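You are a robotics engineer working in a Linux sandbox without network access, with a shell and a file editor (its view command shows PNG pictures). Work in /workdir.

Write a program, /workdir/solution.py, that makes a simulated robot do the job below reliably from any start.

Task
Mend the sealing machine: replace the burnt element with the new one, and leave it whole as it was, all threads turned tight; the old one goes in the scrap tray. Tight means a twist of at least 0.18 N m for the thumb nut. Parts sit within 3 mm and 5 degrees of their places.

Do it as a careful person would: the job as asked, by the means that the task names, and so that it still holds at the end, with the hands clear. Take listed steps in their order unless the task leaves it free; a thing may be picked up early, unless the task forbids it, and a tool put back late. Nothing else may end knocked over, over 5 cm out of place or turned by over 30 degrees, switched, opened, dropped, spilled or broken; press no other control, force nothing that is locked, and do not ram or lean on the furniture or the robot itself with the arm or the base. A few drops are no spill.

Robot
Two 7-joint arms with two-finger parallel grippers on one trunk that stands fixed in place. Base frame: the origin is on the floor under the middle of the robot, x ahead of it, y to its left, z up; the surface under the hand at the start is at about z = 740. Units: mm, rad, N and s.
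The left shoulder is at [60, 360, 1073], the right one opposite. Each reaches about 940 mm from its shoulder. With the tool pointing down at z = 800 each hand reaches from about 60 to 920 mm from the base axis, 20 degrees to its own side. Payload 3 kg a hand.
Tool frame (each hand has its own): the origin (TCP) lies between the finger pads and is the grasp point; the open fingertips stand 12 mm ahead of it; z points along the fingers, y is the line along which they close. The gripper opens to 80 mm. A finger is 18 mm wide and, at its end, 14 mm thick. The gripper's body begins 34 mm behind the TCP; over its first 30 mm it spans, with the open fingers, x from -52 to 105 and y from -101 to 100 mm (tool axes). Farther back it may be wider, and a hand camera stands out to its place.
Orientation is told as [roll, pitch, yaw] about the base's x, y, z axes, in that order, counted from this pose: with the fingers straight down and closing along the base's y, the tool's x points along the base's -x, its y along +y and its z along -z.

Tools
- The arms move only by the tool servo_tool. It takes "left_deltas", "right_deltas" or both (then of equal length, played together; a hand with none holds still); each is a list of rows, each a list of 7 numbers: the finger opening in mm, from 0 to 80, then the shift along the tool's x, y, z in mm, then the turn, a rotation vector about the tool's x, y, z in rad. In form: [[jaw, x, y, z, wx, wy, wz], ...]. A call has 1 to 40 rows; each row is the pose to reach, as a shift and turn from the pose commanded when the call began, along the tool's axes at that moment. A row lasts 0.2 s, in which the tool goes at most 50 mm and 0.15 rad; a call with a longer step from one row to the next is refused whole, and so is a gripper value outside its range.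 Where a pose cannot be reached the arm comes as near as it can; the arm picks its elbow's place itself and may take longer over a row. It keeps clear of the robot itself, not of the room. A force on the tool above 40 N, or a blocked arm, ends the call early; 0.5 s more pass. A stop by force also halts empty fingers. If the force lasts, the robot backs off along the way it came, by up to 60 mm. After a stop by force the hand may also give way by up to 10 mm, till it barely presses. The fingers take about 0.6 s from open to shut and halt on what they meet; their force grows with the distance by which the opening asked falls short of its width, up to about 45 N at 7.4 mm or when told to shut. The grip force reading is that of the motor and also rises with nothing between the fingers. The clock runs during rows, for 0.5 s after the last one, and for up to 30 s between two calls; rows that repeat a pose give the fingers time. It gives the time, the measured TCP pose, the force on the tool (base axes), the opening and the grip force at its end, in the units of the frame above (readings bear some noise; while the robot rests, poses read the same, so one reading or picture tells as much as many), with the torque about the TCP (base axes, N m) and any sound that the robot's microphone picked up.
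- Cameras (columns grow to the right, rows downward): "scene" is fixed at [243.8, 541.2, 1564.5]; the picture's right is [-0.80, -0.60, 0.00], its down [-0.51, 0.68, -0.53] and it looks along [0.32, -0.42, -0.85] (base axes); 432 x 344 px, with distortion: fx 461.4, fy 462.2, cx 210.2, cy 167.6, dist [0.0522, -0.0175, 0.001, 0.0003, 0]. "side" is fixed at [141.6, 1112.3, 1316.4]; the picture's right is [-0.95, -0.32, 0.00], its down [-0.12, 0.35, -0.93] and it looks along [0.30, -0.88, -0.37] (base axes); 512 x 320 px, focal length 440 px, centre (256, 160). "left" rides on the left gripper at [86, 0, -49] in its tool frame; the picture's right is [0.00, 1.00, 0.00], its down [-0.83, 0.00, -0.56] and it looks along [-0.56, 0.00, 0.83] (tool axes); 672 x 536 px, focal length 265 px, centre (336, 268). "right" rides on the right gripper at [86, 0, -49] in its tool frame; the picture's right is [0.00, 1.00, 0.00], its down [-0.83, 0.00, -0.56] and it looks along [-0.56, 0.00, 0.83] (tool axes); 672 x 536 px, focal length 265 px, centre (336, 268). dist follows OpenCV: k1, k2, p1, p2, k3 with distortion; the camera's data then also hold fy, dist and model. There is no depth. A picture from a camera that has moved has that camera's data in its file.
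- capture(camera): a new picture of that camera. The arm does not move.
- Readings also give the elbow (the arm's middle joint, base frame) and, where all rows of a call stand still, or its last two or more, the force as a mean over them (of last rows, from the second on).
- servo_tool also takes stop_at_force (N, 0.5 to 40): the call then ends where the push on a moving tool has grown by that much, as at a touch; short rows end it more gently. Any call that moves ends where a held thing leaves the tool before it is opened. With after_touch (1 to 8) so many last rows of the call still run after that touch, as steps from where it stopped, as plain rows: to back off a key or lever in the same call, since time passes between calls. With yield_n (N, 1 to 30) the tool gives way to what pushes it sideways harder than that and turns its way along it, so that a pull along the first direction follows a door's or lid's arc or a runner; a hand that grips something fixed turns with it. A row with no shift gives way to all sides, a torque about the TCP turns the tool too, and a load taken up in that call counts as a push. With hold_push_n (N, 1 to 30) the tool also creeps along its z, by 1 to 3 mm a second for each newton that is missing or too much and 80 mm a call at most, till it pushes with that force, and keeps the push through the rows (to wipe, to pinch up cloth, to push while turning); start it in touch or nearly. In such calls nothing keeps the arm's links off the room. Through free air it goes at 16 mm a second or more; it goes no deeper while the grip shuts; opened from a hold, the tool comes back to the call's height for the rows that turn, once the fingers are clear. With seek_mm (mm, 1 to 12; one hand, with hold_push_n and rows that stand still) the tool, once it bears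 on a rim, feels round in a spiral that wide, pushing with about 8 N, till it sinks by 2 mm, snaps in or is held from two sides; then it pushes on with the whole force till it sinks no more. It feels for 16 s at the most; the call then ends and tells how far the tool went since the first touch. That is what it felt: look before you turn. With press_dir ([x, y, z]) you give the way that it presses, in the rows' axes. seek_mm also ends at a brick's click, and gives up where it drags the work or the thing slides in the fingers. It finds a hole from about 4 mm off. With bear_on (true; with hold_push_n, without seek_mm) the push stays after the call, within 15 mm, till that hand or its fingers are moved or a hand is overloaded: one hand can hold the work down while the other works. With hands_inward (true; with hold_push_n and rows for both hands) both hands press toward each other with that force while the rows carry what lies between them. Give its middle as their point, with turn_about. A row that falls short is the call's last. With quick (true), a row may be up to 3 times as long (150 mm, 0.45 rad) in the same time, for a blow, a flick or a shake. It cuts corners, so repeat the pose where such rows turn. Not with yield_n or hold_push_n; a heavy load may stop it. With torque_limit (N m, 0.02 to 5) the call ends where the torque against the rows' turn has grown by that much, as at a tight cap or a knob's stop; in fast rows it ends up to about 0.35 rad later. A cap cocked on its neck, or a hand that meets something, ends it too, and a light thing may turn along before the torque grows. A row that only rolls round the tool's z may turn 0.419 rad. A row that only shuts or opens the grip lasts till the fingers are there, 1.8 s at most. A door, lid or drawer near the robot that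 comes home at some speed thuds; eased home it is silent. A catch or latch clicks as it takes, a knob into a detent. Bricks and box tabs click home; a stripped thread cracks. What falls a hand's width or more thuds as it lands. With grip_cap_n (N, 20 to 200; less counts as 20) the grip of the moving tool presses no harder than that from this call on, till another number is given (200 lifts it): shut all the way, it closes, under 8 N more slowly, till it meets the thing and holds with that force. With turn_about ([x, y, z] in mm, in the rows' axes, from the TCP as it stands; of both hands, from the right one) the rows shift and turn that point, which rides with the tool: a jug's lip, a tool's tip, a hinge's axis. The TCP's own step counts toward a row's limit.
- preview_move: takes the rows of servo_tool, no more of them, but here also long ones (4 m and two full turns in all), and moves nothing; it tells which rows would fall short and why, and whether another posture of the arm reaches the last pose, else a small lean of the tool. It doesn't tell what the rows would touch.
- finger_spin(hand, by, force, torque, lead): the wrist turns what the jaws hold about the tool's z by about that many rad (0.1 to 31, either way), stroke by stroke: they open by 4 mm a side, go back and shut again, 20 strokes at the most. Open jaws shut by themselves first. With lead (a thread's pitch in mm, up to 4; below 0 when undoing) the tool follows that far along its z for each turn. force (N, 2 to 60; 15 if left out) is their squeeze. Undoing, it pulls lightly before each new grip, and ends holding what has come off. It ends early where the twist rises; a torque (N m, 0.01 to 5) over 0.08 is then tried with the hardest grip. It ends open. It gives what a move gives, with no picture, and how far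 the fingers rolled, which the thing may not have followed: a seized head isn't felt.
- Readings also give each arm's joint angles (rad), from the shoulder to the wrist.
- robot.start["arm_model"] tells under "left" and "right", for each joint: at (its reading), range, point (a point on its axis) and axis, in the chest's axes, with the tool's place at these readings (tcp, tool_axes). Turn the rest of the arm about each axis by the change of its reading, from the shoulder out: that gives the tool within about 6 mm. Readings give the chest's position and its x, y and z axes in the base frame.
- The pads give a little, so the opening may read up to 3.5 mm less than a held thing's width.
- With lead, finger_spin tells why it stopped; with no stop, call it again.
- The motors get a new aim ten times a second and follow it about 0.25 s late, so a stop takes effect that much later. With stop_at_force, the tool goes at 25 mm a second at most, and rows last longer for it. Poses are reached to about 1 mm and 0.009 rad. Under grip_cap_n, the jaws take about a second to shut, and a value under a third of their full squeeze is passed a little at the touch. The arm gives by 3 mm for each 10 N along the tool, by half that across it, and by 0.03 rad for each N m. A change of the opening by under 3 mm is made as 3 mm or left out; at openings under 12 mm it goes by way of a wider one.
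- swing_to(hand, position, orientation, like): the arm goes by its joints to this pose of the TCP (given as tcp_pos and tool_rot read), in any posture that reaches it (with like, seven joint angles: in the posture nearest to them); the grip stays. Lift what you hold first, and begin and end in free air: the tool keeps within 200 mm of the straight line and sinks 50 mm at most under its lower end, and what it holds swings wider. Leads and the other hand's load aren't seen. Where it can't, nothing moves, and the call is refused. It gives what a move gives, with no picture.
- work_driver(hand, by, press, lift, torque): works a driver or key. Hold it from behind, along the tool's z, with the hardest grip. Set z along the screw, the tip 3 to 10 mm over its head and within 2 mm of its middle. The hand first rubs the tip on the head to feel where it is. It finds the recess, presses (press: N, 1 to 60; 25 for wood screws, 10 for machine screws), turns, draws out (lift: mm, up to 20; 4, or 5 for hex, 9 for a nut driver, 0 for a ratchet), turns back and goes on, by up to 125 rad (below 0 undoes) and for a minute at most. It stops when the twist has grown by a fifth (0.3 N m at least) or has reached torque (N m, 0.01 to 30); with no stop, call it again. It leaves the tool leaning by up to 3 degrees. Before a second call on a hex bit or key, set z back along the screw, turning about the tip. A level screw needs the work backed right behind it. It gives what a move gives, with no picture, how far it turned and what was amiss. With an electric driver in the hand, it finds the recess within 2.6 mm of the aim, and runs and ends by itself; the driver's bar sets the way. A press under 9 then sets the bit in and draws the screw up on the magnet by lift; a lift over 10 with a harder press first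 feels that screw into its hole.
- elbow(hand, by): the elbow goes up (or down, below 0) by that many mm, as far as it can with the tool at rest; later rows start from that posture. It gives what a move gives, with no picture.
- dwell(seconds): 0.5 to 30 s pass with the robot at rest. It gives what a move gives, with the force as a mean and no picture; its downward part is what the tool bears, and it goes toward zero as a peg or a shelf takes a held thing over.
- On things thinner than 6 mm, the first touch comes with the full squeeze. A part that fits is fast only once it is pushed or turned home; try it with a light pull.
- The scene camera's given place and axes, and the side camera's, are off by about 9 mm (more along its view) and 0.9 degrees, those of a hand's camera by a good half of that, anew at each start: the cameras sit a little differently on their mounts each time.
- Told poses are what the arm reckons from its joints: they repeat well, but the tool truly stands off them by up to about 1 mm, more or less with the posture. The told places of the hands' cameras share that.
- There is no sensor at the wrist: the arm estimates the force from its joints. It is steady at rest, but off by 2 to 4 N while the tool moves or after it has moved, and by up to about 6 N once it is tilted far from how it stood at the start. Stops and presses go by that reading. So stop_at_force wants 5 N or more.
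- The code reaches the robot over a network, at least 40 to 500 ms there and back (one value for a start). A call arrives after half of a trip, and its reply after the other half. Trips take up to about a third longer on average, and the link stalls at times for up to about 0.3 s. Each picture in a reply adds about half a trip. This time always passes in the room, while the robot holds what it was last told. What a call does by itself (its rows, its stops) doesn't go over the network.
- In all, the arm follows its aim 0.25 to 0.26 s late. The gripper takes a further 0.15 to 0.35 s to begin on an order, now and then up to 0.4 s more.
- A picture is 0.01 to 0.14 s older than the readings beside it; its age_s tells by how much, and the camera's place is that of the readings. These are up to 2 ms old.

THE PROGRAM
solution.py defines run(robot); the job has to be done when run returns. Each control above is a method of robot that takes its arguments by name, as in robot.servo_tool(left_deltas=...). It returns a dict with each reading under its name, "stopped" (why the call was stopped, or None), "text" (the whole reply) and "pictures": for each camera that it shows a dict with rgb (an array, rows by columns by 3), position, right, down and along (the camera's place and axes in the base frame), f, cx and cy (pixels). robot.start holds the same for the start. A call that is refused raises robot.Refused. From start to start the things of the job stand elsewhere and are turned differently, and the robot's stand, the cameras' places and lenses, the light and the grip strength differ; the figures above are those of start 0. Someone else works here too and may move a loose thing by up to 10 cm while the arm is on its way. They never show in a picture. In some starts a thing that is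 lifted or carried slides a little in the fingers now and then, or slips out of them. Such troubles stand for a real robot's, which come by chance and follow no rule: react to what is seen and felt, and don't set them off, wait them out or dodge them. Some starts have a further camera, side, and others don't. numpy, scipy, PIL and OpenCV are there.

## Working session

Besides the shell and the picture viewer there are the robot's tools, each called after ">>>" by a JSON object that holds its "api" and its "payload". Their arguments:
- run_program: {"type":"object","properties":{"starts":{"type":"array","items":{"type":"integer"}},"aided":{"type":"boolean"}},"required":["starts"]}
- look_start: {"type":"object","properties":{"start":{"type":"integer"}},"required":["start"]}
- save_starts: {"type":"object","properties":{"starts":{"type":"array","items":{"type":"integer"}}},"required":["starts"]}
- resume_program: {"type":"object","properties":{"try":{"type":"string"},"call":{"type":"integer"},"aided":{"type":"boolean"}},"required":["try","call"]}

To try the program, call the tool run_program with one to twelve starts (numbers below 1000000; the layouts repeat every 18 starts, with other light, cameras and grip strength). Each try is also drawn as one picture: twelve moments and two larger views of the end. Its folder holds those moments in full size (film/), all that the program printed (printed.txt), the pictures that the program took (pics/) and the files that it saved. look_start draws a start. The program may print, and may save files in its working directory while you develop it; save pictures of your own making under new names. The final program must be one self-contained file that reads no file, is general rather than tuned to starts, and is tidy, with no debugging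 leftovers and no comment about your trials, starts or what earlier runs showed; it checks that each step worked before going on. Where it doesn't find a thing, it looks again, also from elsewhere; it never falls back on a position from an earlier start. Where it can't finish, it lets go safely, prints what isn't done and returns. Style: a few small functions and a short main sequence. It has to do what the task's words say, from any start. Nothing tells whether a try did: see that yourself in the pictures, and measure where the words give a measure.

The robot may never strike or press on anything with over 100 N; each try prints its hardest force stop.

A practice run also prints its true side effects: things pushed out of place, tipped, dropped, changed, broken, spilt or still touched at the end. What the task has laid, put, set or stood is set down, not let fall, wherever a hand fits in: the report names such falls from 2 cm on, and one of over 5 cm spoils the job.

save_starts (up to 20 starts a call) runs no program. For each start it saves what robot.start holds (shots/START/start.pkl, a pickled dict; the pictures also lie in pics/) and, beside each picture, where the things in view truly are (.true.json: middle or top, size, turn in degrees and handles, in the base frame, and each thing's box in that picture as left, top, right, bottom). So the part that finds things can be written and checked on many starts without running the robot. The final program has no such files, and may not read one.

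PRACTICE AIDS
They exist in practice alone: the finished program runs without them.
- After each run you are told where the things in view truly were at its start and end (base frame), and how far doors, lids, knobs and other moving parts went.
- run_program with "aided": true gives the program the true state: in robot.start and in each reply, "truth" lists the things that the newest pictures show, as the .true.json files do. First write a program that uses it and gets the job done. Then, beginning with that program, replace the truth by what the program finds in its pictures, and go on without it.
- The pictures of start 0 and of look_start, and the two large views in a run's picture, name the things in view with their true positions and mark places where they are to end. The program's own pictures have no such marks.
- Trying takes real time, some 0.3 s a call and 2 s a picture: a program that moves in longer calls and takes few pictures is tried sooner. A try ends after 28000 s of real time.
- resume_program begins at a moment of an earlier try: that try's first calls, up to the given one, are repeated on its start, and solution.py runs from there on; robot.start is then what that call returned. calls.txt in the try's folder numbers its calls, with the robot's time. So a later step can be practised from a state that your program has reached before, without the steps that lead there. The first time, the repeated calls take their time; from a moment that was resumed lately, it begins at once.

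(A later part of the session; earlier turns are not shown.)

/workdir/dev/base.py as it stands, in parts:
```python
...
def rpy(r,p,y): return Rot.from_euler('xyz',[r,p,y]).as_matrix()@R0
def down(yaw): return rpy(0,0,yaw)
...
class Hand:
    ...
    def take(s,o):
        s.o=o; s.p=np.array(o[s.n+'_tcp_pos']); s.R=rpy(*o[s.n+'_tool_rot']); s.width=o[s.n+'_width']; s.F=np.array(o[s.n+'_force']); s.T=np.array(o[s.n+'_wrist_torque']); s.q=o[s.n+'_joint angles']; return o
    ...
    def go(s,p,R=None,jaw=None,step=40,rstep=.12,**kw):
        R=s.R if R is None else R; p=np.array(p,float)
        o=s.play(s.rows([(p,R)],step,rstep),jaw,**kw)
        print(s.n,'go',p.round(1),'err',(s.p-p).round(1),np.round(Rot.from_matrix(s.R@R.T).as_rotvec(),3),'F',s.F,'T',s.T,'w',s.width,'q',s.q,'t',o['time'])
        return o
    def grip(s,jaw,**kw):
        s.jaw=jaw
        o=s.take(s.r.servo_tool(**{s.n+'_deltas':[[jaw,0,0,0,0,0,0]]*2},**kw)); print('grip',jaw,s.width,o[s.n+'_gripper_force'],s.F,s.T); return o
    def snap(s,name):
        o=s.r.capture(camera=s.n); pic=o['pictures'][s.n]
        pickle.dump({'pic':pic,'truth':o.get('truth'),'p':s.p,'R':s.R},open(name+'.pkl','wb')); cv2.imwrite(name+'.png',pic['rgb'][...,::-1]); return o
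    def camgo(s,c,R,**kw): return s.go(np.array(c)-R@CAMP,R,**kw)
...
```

View /workdir/v.png

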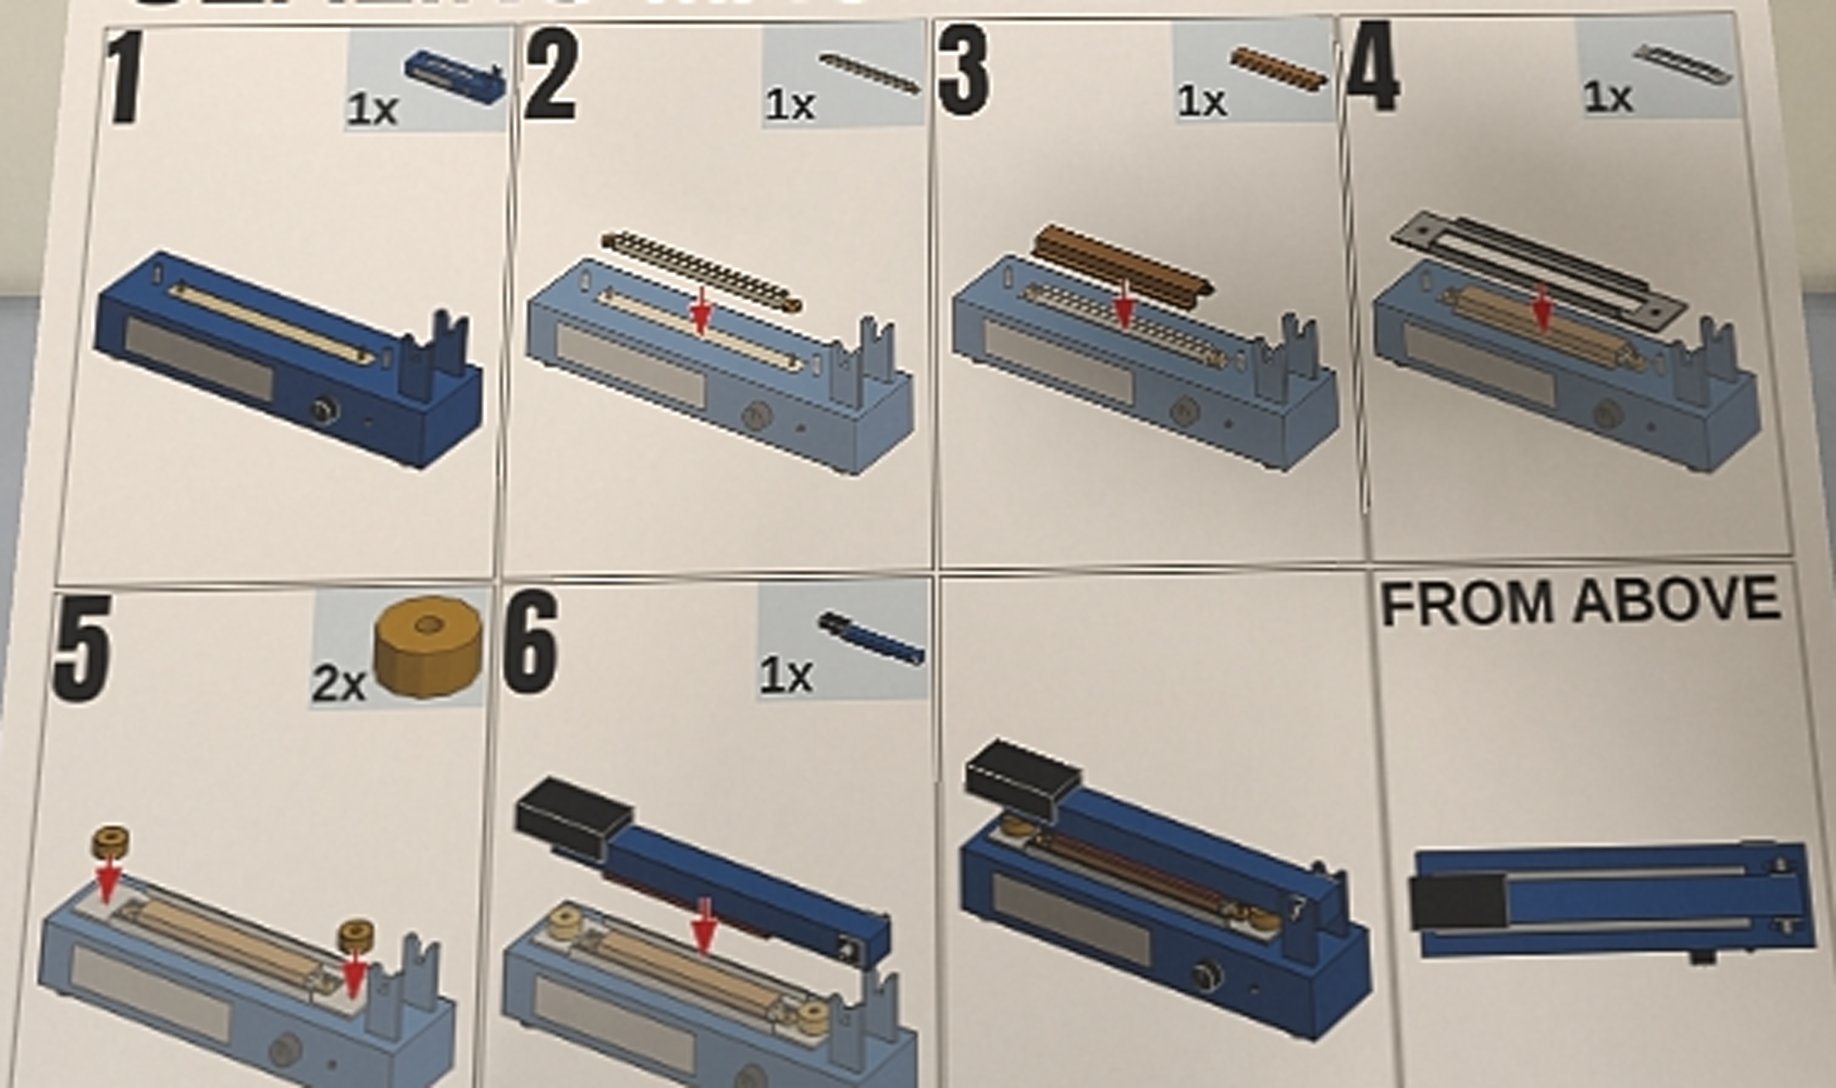

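View /workdir/v2.png

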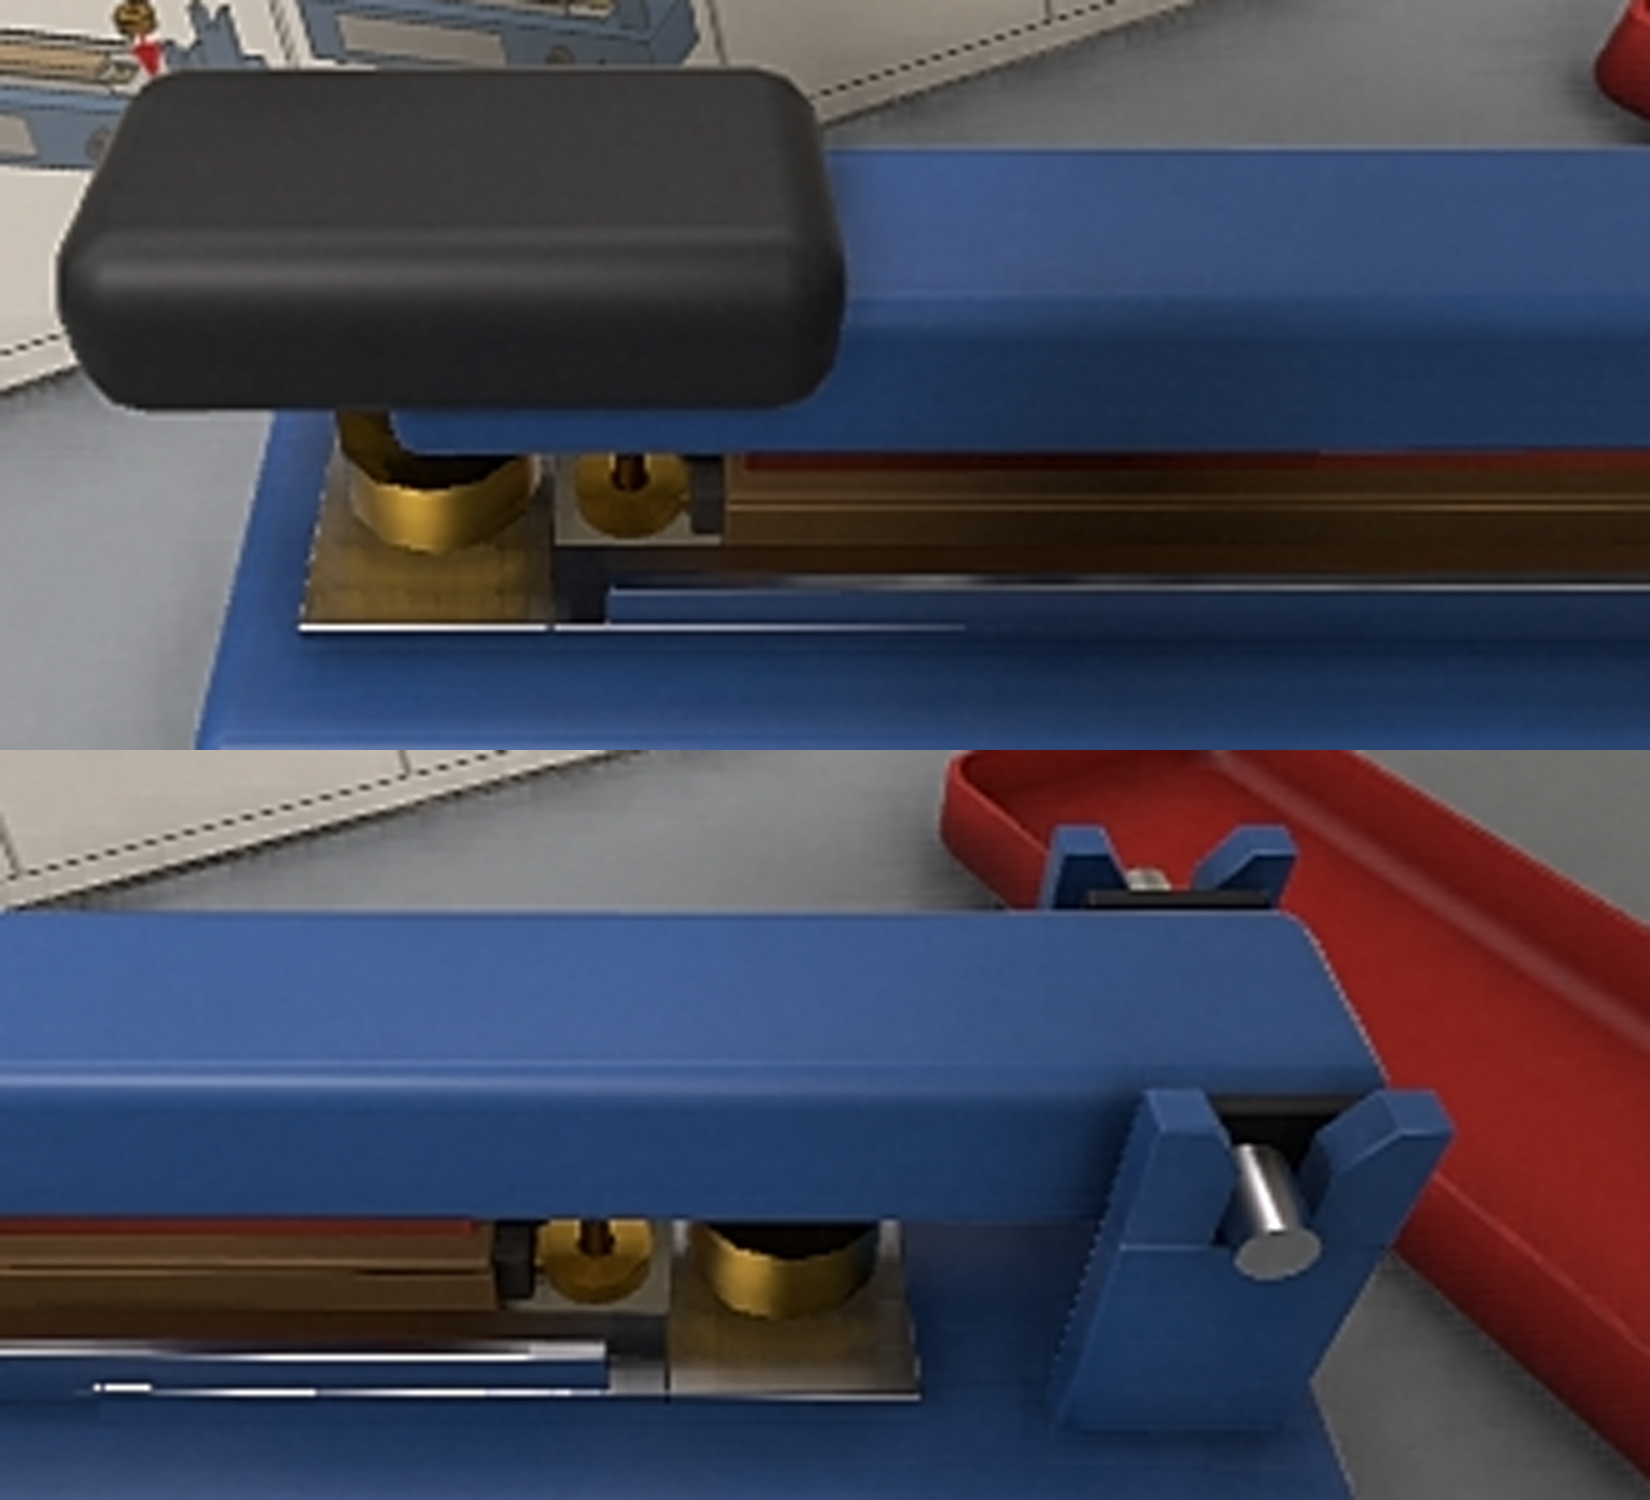

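```bash
cd /workdir; cat > dev/util.py <<'EOF'
import numpy as np, cv2, pickle, json, glob
def proj(pic,P):
    d=np.asarray(P,float)-pic['position']
    z=d@pic['along']; zz=np.where(z>1,z,1e-3)
    x=d@pic['right']/zz; y=d@pic['down']/zz
    if 'dist' in pic:
        k1,k2,p1,p2,k3=pic['dist']; r2=np.minimum(x*x+y*y,1.5); s=1+k1*r2+k2*r2*r2+k3*r2**3
        x,y=x*s+2*p1*x*y+p2*(r2+2*x*x),y*s+p1*(r2+2*y*y)+2*p2*x*y
    return np.stack([pic['cx']+pic['f']*x,pic['cy']+pic.get('fy',pic['f'])*y],-1)
def ortho(pic,z=740,x=(150,1150),y=(-750,950),s=4):
    X,Y=np.meshgrid(np.arange(x[1],x[0],-s),np.arange(y[1],y[0],-s),indexing='ij')
    uv=proj(pic,np.stack([X,Y,0*X+z],-1)).astype('f4')
    if 'dist' not in pic and pic['rgb'].shape[0]==536: uv[uv[...,1]>490]=-5
    return cv2.remap(pic['rgb'],uv[...,0],uv[...,1],cv2.INTER_LINEAR)
def truth(i):
    th={}
    for f in glob.glob(f'/workdir/shots/{i}/pics/*.true.json'):
        for t in json.load(open(f))['things']:
            if 'centre' in t: th[(t['name'],tuple(t['centre']))]=t
    return list(th.values())
EOF
python3 -c "
import sys; sys.path.insert(0,'dev')
from util import *
ims=[]
for i in range(18):
    s=pickle.load(open(f'shots/{i}/start.pkl','rb'))
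    a,b,c=[ortho(s['pictures'][k]) for k in ('left','right','side')]
    ym=(950-(s['left_tcp_pos'][1]+s['right_tcp_pos'][1])/2)/4
    im=a.copy(); im[:,int(ym):]=b[:,int(ym):]
    m=im.sum(2)==0; im[m]=c[m]
    im=np.ascontiguousarray(im[...,::-1])
    for x in range(200,1150,200): cv2.line(im,(0,(1150-x)//4),(8,(1150-x)//4),(0,255,255)); cv2.putText(im,str(x),(8,(1150-x)//4+4),0,.3,(0,255,255))
    for y in range(-600,950,200): cv2.putText(im,str(y),((950-y)//4-8,246),0,.3,(0,255,255))
    cv2.putText(im,str(i),(380,20),0,.6,(0,0,255),2)
    ims.append(im)
ims+=[ims[0]*0]*2
cv2.imwrite('v.png',np.vstack([np.hstack(ims[r*4:r*4+4]) for r in range(5)]))
"
```

```text
(no output)
```

View /workdir/v.png

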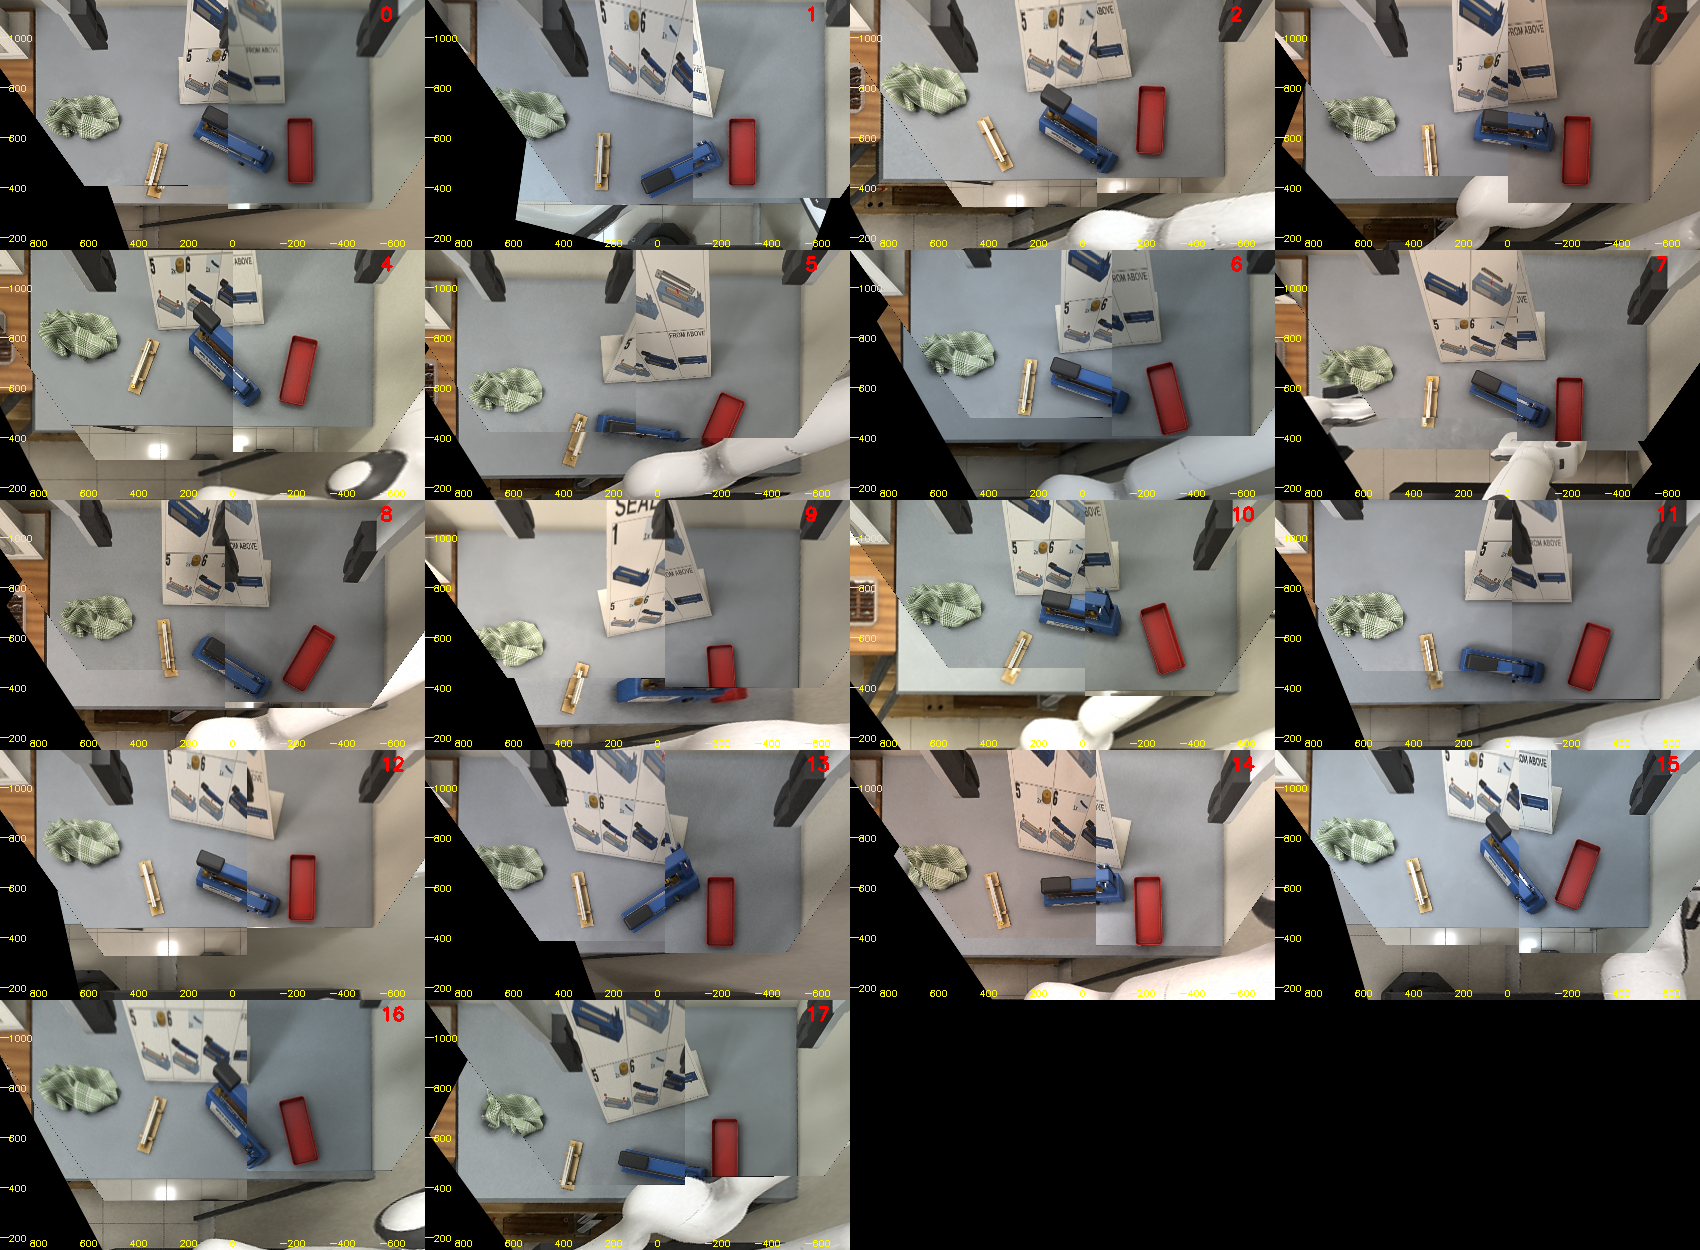

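```bash
cd /workdir; cat >> dev/base.py <<'EOF'
def look(H,c,yaw,pitch,name,roll=0):
    H.camgo(c,rpy(roll,pitch,yaw)); return H.snap(name)
a0=np.radians(-116.3); EX=np.array([np.cos(a0),np.sin(a0),0]); EY=np.array([-EX[1],EX[0],0]); C0=np.array([574,33.3,0.])
def W(u,v,z): return C0+u*EX+v*EY+[0,0,z]
def dwell(H,t=1):
    o=H.take(H.r.dwell(seconds=t)); print('dwell',H.F,H.T,H.p); return o
def tr(o):
    for t in o['truth']:
        if 'size' in t and 'centre' in t and t['name'] not in('leaflet',): print('   ',t['name'],t['centre'],t['size'],t['yaw'],t['tilt'],t['foot_top_z'])
EOF
cat > dev/e2.py <<'EOF'
def run(robot):
    L=Hand(robot,'left'); R=Hand(robot,'right')
    L.go([450,420,1050])
    yr=a0+np.pi
    R.go(W(60,0,1000),down(yr)); R.snap('ra0')
    R.go(W(5,0,900),down(yr),jaw=70); R.snap('ra1')
    R.go(W(5,0,836),step=15,stop_at_force=10); dwell(R); R.snap('ra2')
    R.grip(0); R.snap('ra3')
    R.go(W(5,0,866),step=5); dwell(R)
    R.go(W(5,0,930),step=20); dwell(R); tr(R.snap('ra4'))
    R.go([560,-420,900],down(0),step=30); R.snap('ra5')
    R.go([560,-420,785],step=30)
    o=R.go([560,-420,755],step=3,stop_at_force=6); print(o['text']); dwell(R)
    R.grip(60); R.go(R.p+[0,0,100]); tr(R.snap('ra6'))
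    look(R,[560,-420,980],0,.59,'ra7')
    look(R,[560,-300,860],-np.pi/2,-0.1,'ra8')
    R.go([450,-420,1050],down(0))
    yl=a0
    L.go(W(-100,0,1000),down(yl)); L.snap('b0')
    look(L,W(-160,0,920),yl,0,'b1')
    look(L,W(-100,0,940),yl,.3,'b2')
    look(L,W(0,0,960),yl,.5,'b3')
    look(L,W(60,0,930),yl,.3,'b4')
    look(L,W(0,-60,960),yl+np.pi/2,.1,'b5')
    look(L,W(-100,-80,890),yl+np.pi/2,0,'b6')
    look(L,W(0,-80,890),yl+np.pi/2,0,'b7')
    look(L,W(120,-80,920),yl+np.pi/2,0,'b8')
    look(L,W(120,-150,850),yl+np.pi/2,-.5,'b9')
EOF
cat dev/base.py dev/e2.py > solution.py
```

```text
(no output)
```

>>> {"api": "run_program", "payload": {"starts": [0], "aided": true}}

```text
start 0: the program ran to its end; ended at 59 s after 48 calls; force stops 0; side effects: mend base is still touched; picture: runs/003_start0/film.png
truly, at the start (base frame, mm): sealing machine middle [559.0, 18.0, 795.0], turned -116.0 degrees; new element middle [471.0, 330.0, 760.0], turned -15.0 degrees; tape cover middle [574.0, 33.0, 804.0], turned -116.0 degrees; clamp frame middle [574.0, 33.0, 805.0], turned -116.0 degrees; press arm middle [568.0, 22.0, 834.0], turned -116.0 degrees; thumb nut middle [626.0, 138.0, 809.0], turned -116.0 degrees; thumb nut middle [522.0, -71.0, 809.0], turned -116.0 degrees; burnt element middle [574.0, 33.0, 802.0], turned -116.0 degrees; scrap tray top [545.0, -248.0, 744.0], turned 90.0 degrees; spares rest middle [471.0, 330.0, 748.0], turned -105.0 degrees; scrap tray middle [545.0, -248.0, 752.0], turned -90.0 degrees; leaflet middle [834.0, 22.0, 873.0], turned -89.0 degrees
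truly, at the end (base frame, mm): sealing machine middle [547.0, 24.0, 797.0], turned -121.0 degrees; new element middle [471.0, 330.0, 760.0], turned -15.0 degrees; tape cover middle [562.0, 39.0, 807.0], turned -121.0 degrees; clamp frame middle [562.0, 39.0, 807.0], turned -121.0 degrees; press arm middle [552.0, -420.0, 763.0], turned 180.0 degrees; thumb nut middle [621.0, 139.0, 811.0], turned -121.0 degrees; thumb nut middle [502.0, -62.0, 811.0], turned -121.0 degrees; burnt element middle [562.0, 38.0, 805.0], turned -121.0 degrees; scrap tray top [545.0, -248.0, 744.0], turned 90.0 degrees; scrap tray middle [545.0, -248.0, 752.0], turned -90.0 degrees; leaflet middle [834.0, 22.0, 873.0], turned -89.0 degrees; spares rest middle [471.0, 330.0, 748.0], turned -105.0 degrees
[798.0, 807.0]
    scrap tray [545.0, -248.0, 752.0] [100.0, 250.0, 25.0] -90.0 0 [740.0, 765.0]
    spares rest [471.0, 330.0, 748.0] [50.0, 220.0, 16.0] -105.0 0 [740.0, 756.0]
right go [ 604.2 -420.   891.4] err [ 0.7  0.  -0.1] [0. 0. 0.] F [ 0.3  0.5 -0.5] T [-0.19  0.08  0.13] w 60.0 q [-0.012, 0.578, -0.094, 1.686, -0.007, 1.468, -0.103] t 31.9
right go [ 560.  -390.5  819.8] err [ 0.4  0.2 -0.4] [ 0.002 -0.005 -0.002] F [ 1.1 -0.4 -0.9] T [0.05 0.14 0.  ] w 60.0 q [0.365, 0.363, -0.382, 2.393, 0.091, 0.405, 1.497] t 35.7
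right go [ 450. -420. 1050.] err [0.7 0.3 0.6] [0.002 0.    0.002] F [ 1.  -0.2 -0.7] T [ 0.18  0.15 -0.1 ] w 60.0 q [0.351, -0.499, -0.478, 2.574, -0.257, 1.033, 0.054] t 39.2
left go [ 618.3  122.9 1000. ] err [ 0.7  0.2 -1.8] [0.005 0.003 0.004] F [1.  2.4 1.3] T [-0.15  0.08 -0.12] w 80.0 q [0.319, 0.251, 0.087, 1.932, -0.031, 0.965, -1.606] t 43.3
left go [606.8  99.6 871. ] err [-0.4 -0.1  0.5] [-0.001 -0.003 -0.002] F [0.3 1.3 2.8] T [ 0.    0.06 -0.23] w 80.0 q [0.347, 0.443, 0.101, 2.014, -0.068, 0.684, -1.541] t 44.8
left go [588.3  62.3 867.8] err [ 0.1  0.5 -0.1] [ 0.001 -0.003  0.005] F [-0.6  0.4  0.6] T [-0.14  0.04 -0.21] w 80.0 q [0.607, 0.475, -0.04, 1.969, -0.408, 0.777, -1.148] t 46.0
left go [551.  -13.3 875.8] err [ 0.1  0.6 -0.4] [-0.003  0.006 -0.008] F [-1.3  1.1  1.9] T [-0.09 -0.2  -0.3 ] w 80.0 q [0.831, 0.546, -0.079, 1.826, -0.52, 0.997, -0.941] t 48.1
left go [517.4 -81.2 857.8] err [-0.1 -0.3 -0.4] [ 0.006 -0.003 -0.   ] F [0.2 1.3 2.2] T [-0.19  0.2  -0.13] w 80.0 q [0.81, 0.597, 0.023, 1.773, -0.377, 0.923, -0.948] t 49.3
left go [592.5  24.1 902.7] err [-0.3  1.1 -0.6] [-0.005  0.     0.008] F [-0.2  0.2  1. ] T [ 0.02 -0.3  -0.14] w 80.0 q [0.679, 0.492, -0.134, 1.817, 0.098, 0.935, 0.044] t 52.8
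left go [623.7 120.3 841. ] err [ 0.4 -0.8  0.2] [-0.003  0.005 -0.009] F [-0.5  1.8  1.9] T [-0.17 -0.12 -0.04] w 80.0 q [0.574, 0.531, -0.175, 1.972, 0.154, 0.654, -0.166] t 54.1
left go [579.4  30.6 841. ] err [ 0.  -0.  -0.7] [ 0.006 -0.003  0.007] F [0.8 1.7 0.6] T [-0.06  0.16 -0.13] w 80.0 q [0.716, 0.534, -0.152, 1.969, 0.119, 0.649, 0.038] t 55.5
left go [526.2 -76.9 871. ] err [0.1 0.3 0.2] [0.002 0.004 0.   ] F [-0.6  1.6  1.5] T [-0.21 -0.06 -0.09] w 80.0 q [0.857, 0.531, -0.112, 1.868, 0.086, 0.75, 0.239] t 57.1
left go [475.1 -51.7 848.2] err [ 4.9 -0.3 11.9] [-0.051 -0.008  0.016] F [ 7.2  2.2 21.2] T [-1.02  0.22  0.01] w 79.8 q [1.248, 0.452, -0.459, 2.381, -0.082, -0.154, 0.534] t 58.8
```

```bash
cd /workdir; grep -v "^ " runs/003_start0/printed.txt | grep -v "^left\|^right_\|^chest" | cut -c1-190; grep "press arm" runs/003_start0/printed.txt; cat > dev/mont.py <<'EOF'
import sys,cv2,numpy as np
d=sys.argv[1]; names=sys.argv[2].split(','); cols=int(sys.argv[3]) if len(sys.argv)>3 else 3
s=float(sys.argv[4]) if len(sys.argv)>4 else 1
ims=[]
for n in names:
    im=cv2.imread(f'{d}/{n}.png')[::-1,::-1].copy()
    if s!=1: im=cv2.resize(im,None,fx=s,fy=s,interpolation=cv2.INTER_CUBIC if s>1 else cv2.INTER_AREA)
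    cv2.putText(im,n,(5,25),0,.8,(0,255,255),2); ims.append(im)
while len(ims)%cols: ims.append(ims[0]*0)
cv2.imwrite(sys.argv[5] if len(sys.argv)>5 else '/workdir/v.png',np.vstack([np.hstack(ims[i:i+cols]) for i in range(0,len(ims),cols)]))
EOF
python3 dev/mont.py runs/003_start0 ra0,ra1,ra3,ra4,ra7,ra8 3; python3 dev/mont.py runs/003_start0 b0,b1,b2,b3,b4,b5,b6,b7,b8 3 1 v2.png
```

```text
right go [ 547.4  -20.5 1000. ] err [-0.7  0.6 -0.1] [ 0.004  0.    -0.001] F [-0.3 -0.1  0. ] T [-0.15  0.16  0.06] w 80.0 q [0.346, 0.216, 0.278, 1.988, -0.068, 0.944, -0.456] t 4.1
right go [571.8  28.8 900. ] err [ 0.5 -1.2 -0.1] [-0.003  0.004  0.004] F [-0.7  0.3  0.7] T [-0.19 -0.13 -0.11] w 69.9 q [0.415, 0.503, 0.255, 1.845, -0.166, 0.819, -0.361] t 5.4
right go [571.8  28.8 836. ] err [-0.4 -0.1 -0.7] [ 0.002 -0.001  0.   ] F [ 1.  -1.2  0.6] T [0.05 0.06 0.16] w 69.9 q [0.435, 0.618, 0.229, 1.847, -0.204, 0.703, -0.335] t 8.7
dwell [ 1.  -1.1  0.5] [0.04 0.06 0.16] [571.5  28.7 835.7]
grip 0 32.0 44.3 [ 0.9 -1.   0.5] [0.04 0.04 0.15]
right go [571.8  28.8 866. ] err [0.3 0.8 0. ] [-0.002  0.001  0.002] F [ 0.8  0.6 -3.8] T [-0.13  0.11 -0.25] w 32.0 q [0.424, 0.564, 0.243, 1.847, -0.188, 0.757, -0.346] t 14.0
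dwell [ 0.8  0.5 -3.7] [-0.12  0.11 -0.25] [572.2  29.7 866. ]
right go [571.8  28.8 930. ] err [-0.2 -0.3  0.4] [ 0.    -0.    -0.002] F [ 0.5 -0.1 -3.2] T [-0.02  0.08 -0.09] w 32.0 q [0.405, 0.454, 0.269, 1.836, -0.152, 0.874, -0.368] t 16.9
dwell [ 0.   0.5 -2.8] [-0.1   0.07 -0.06] [571.6  28.4 930.2]
right go [ 560. -420.  900.] err [ 0.  -0.2  1.1] [-0.002  0.    -0.001] F [-0.7  2.  -2.9] T [-0.44  0.15 -0.02] w 32.0 q [-0.021, 0.143, -0.098, 2.384, 0.023, 0.614, -0.133] t 22.1
right go [ 560. -420.  785.] err [ 0.7 -0.4  0.3] [-0.    -0.002 -0.   ] F [ 0.1  0.7 -2.8] T [-0.16 -0.02 -0.13] w 32.0 q [-0.042, 0.435, -0.066, 2.36, 0.075, 0.346, -0.171] t 23.6
STOP stopped in row 10 (right hand): the force on the tool changed by as much as was asked; the commanded pose now lies on the row's line, as far along as the tool got
right go [ 560. -420.  755.] err [-0.4  0.2  9.7] [0.    0.002 0.001] F [-0.8  0.3 -1.8] T [-0.01 -0.19 -0.06] w 32.0 q [-0.049, 0.489, -0.058, 2.349, 0.08, 0.304, -0.176] t 26.1
time: 26.1
right joints allow a turn about the tool's z of: [2.967, -4.363]
stopped in row 10 (right hand): the force on the tool changed by as much as was asked; the commanded pose now lies on the row's line, as far along as the tool got
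dwell [-0.8  0.3 -1.8] [-0.01 -0.19 -0.05] [ 559.7 -419.8  764.8]
grip 60 60.0 0.0 [0.2 0.6 1.1] [-0.04 -0.12 -0.07]
right go [ 559.8 -419.8  864.8] err [-0.8  0.2  0.2] [-0.    -0.002  0.001] F [0.6 0.3 0. ] T [-0.02  0.18 -0.14] w 60.0 q [-0.023, 0.223, -0.093, 2.395, 0.035, 0.524, -0.143] t 30.2
right go [ 604.2 -420.   891.4] err [ 0.7  0.  -0.1] [0. 0. 0.] F [ 0.3  0.5 -0.5] T [-0.19  0.08  0.13] w 60.0 q [-0.012, 0.578, -0.094, 1.686, -0.007, 1.468, -0.103] t 31.9
right go [ 560.  -390.5  819.8] err [ 0.4  0.2 -0.4] [ 0.002 -0.005 -0.002] F [ 1.1 -0.4 -0.9] T [0.05 0.14 0.  ] w 60.0 q [0.365, 0.363, -0.382, 2.393, 0.091, 0.405, 1.497] t 35.7
right go [ 450. -420. 1050.] err [0.7 0.3 0.6] [0.002 0.    0.002] F [ 1.  -0.2 -0.7] T [ 0.18  0.15 -0.1 ] w 60.0 q [0.351, -0.499, -0.478, 2.574, -0.257, 1.033, 0.054] t 39.2
    press arm [568.0, 21.0, 929.0] [330.0, 60.0, 46.0] -116.0 0 [905.0, 952.0]
    press arm [552.0, -420.0, 763.0] [330.0, 60.0, 46.0] 180.0 0 [740.0, 786.0]
```

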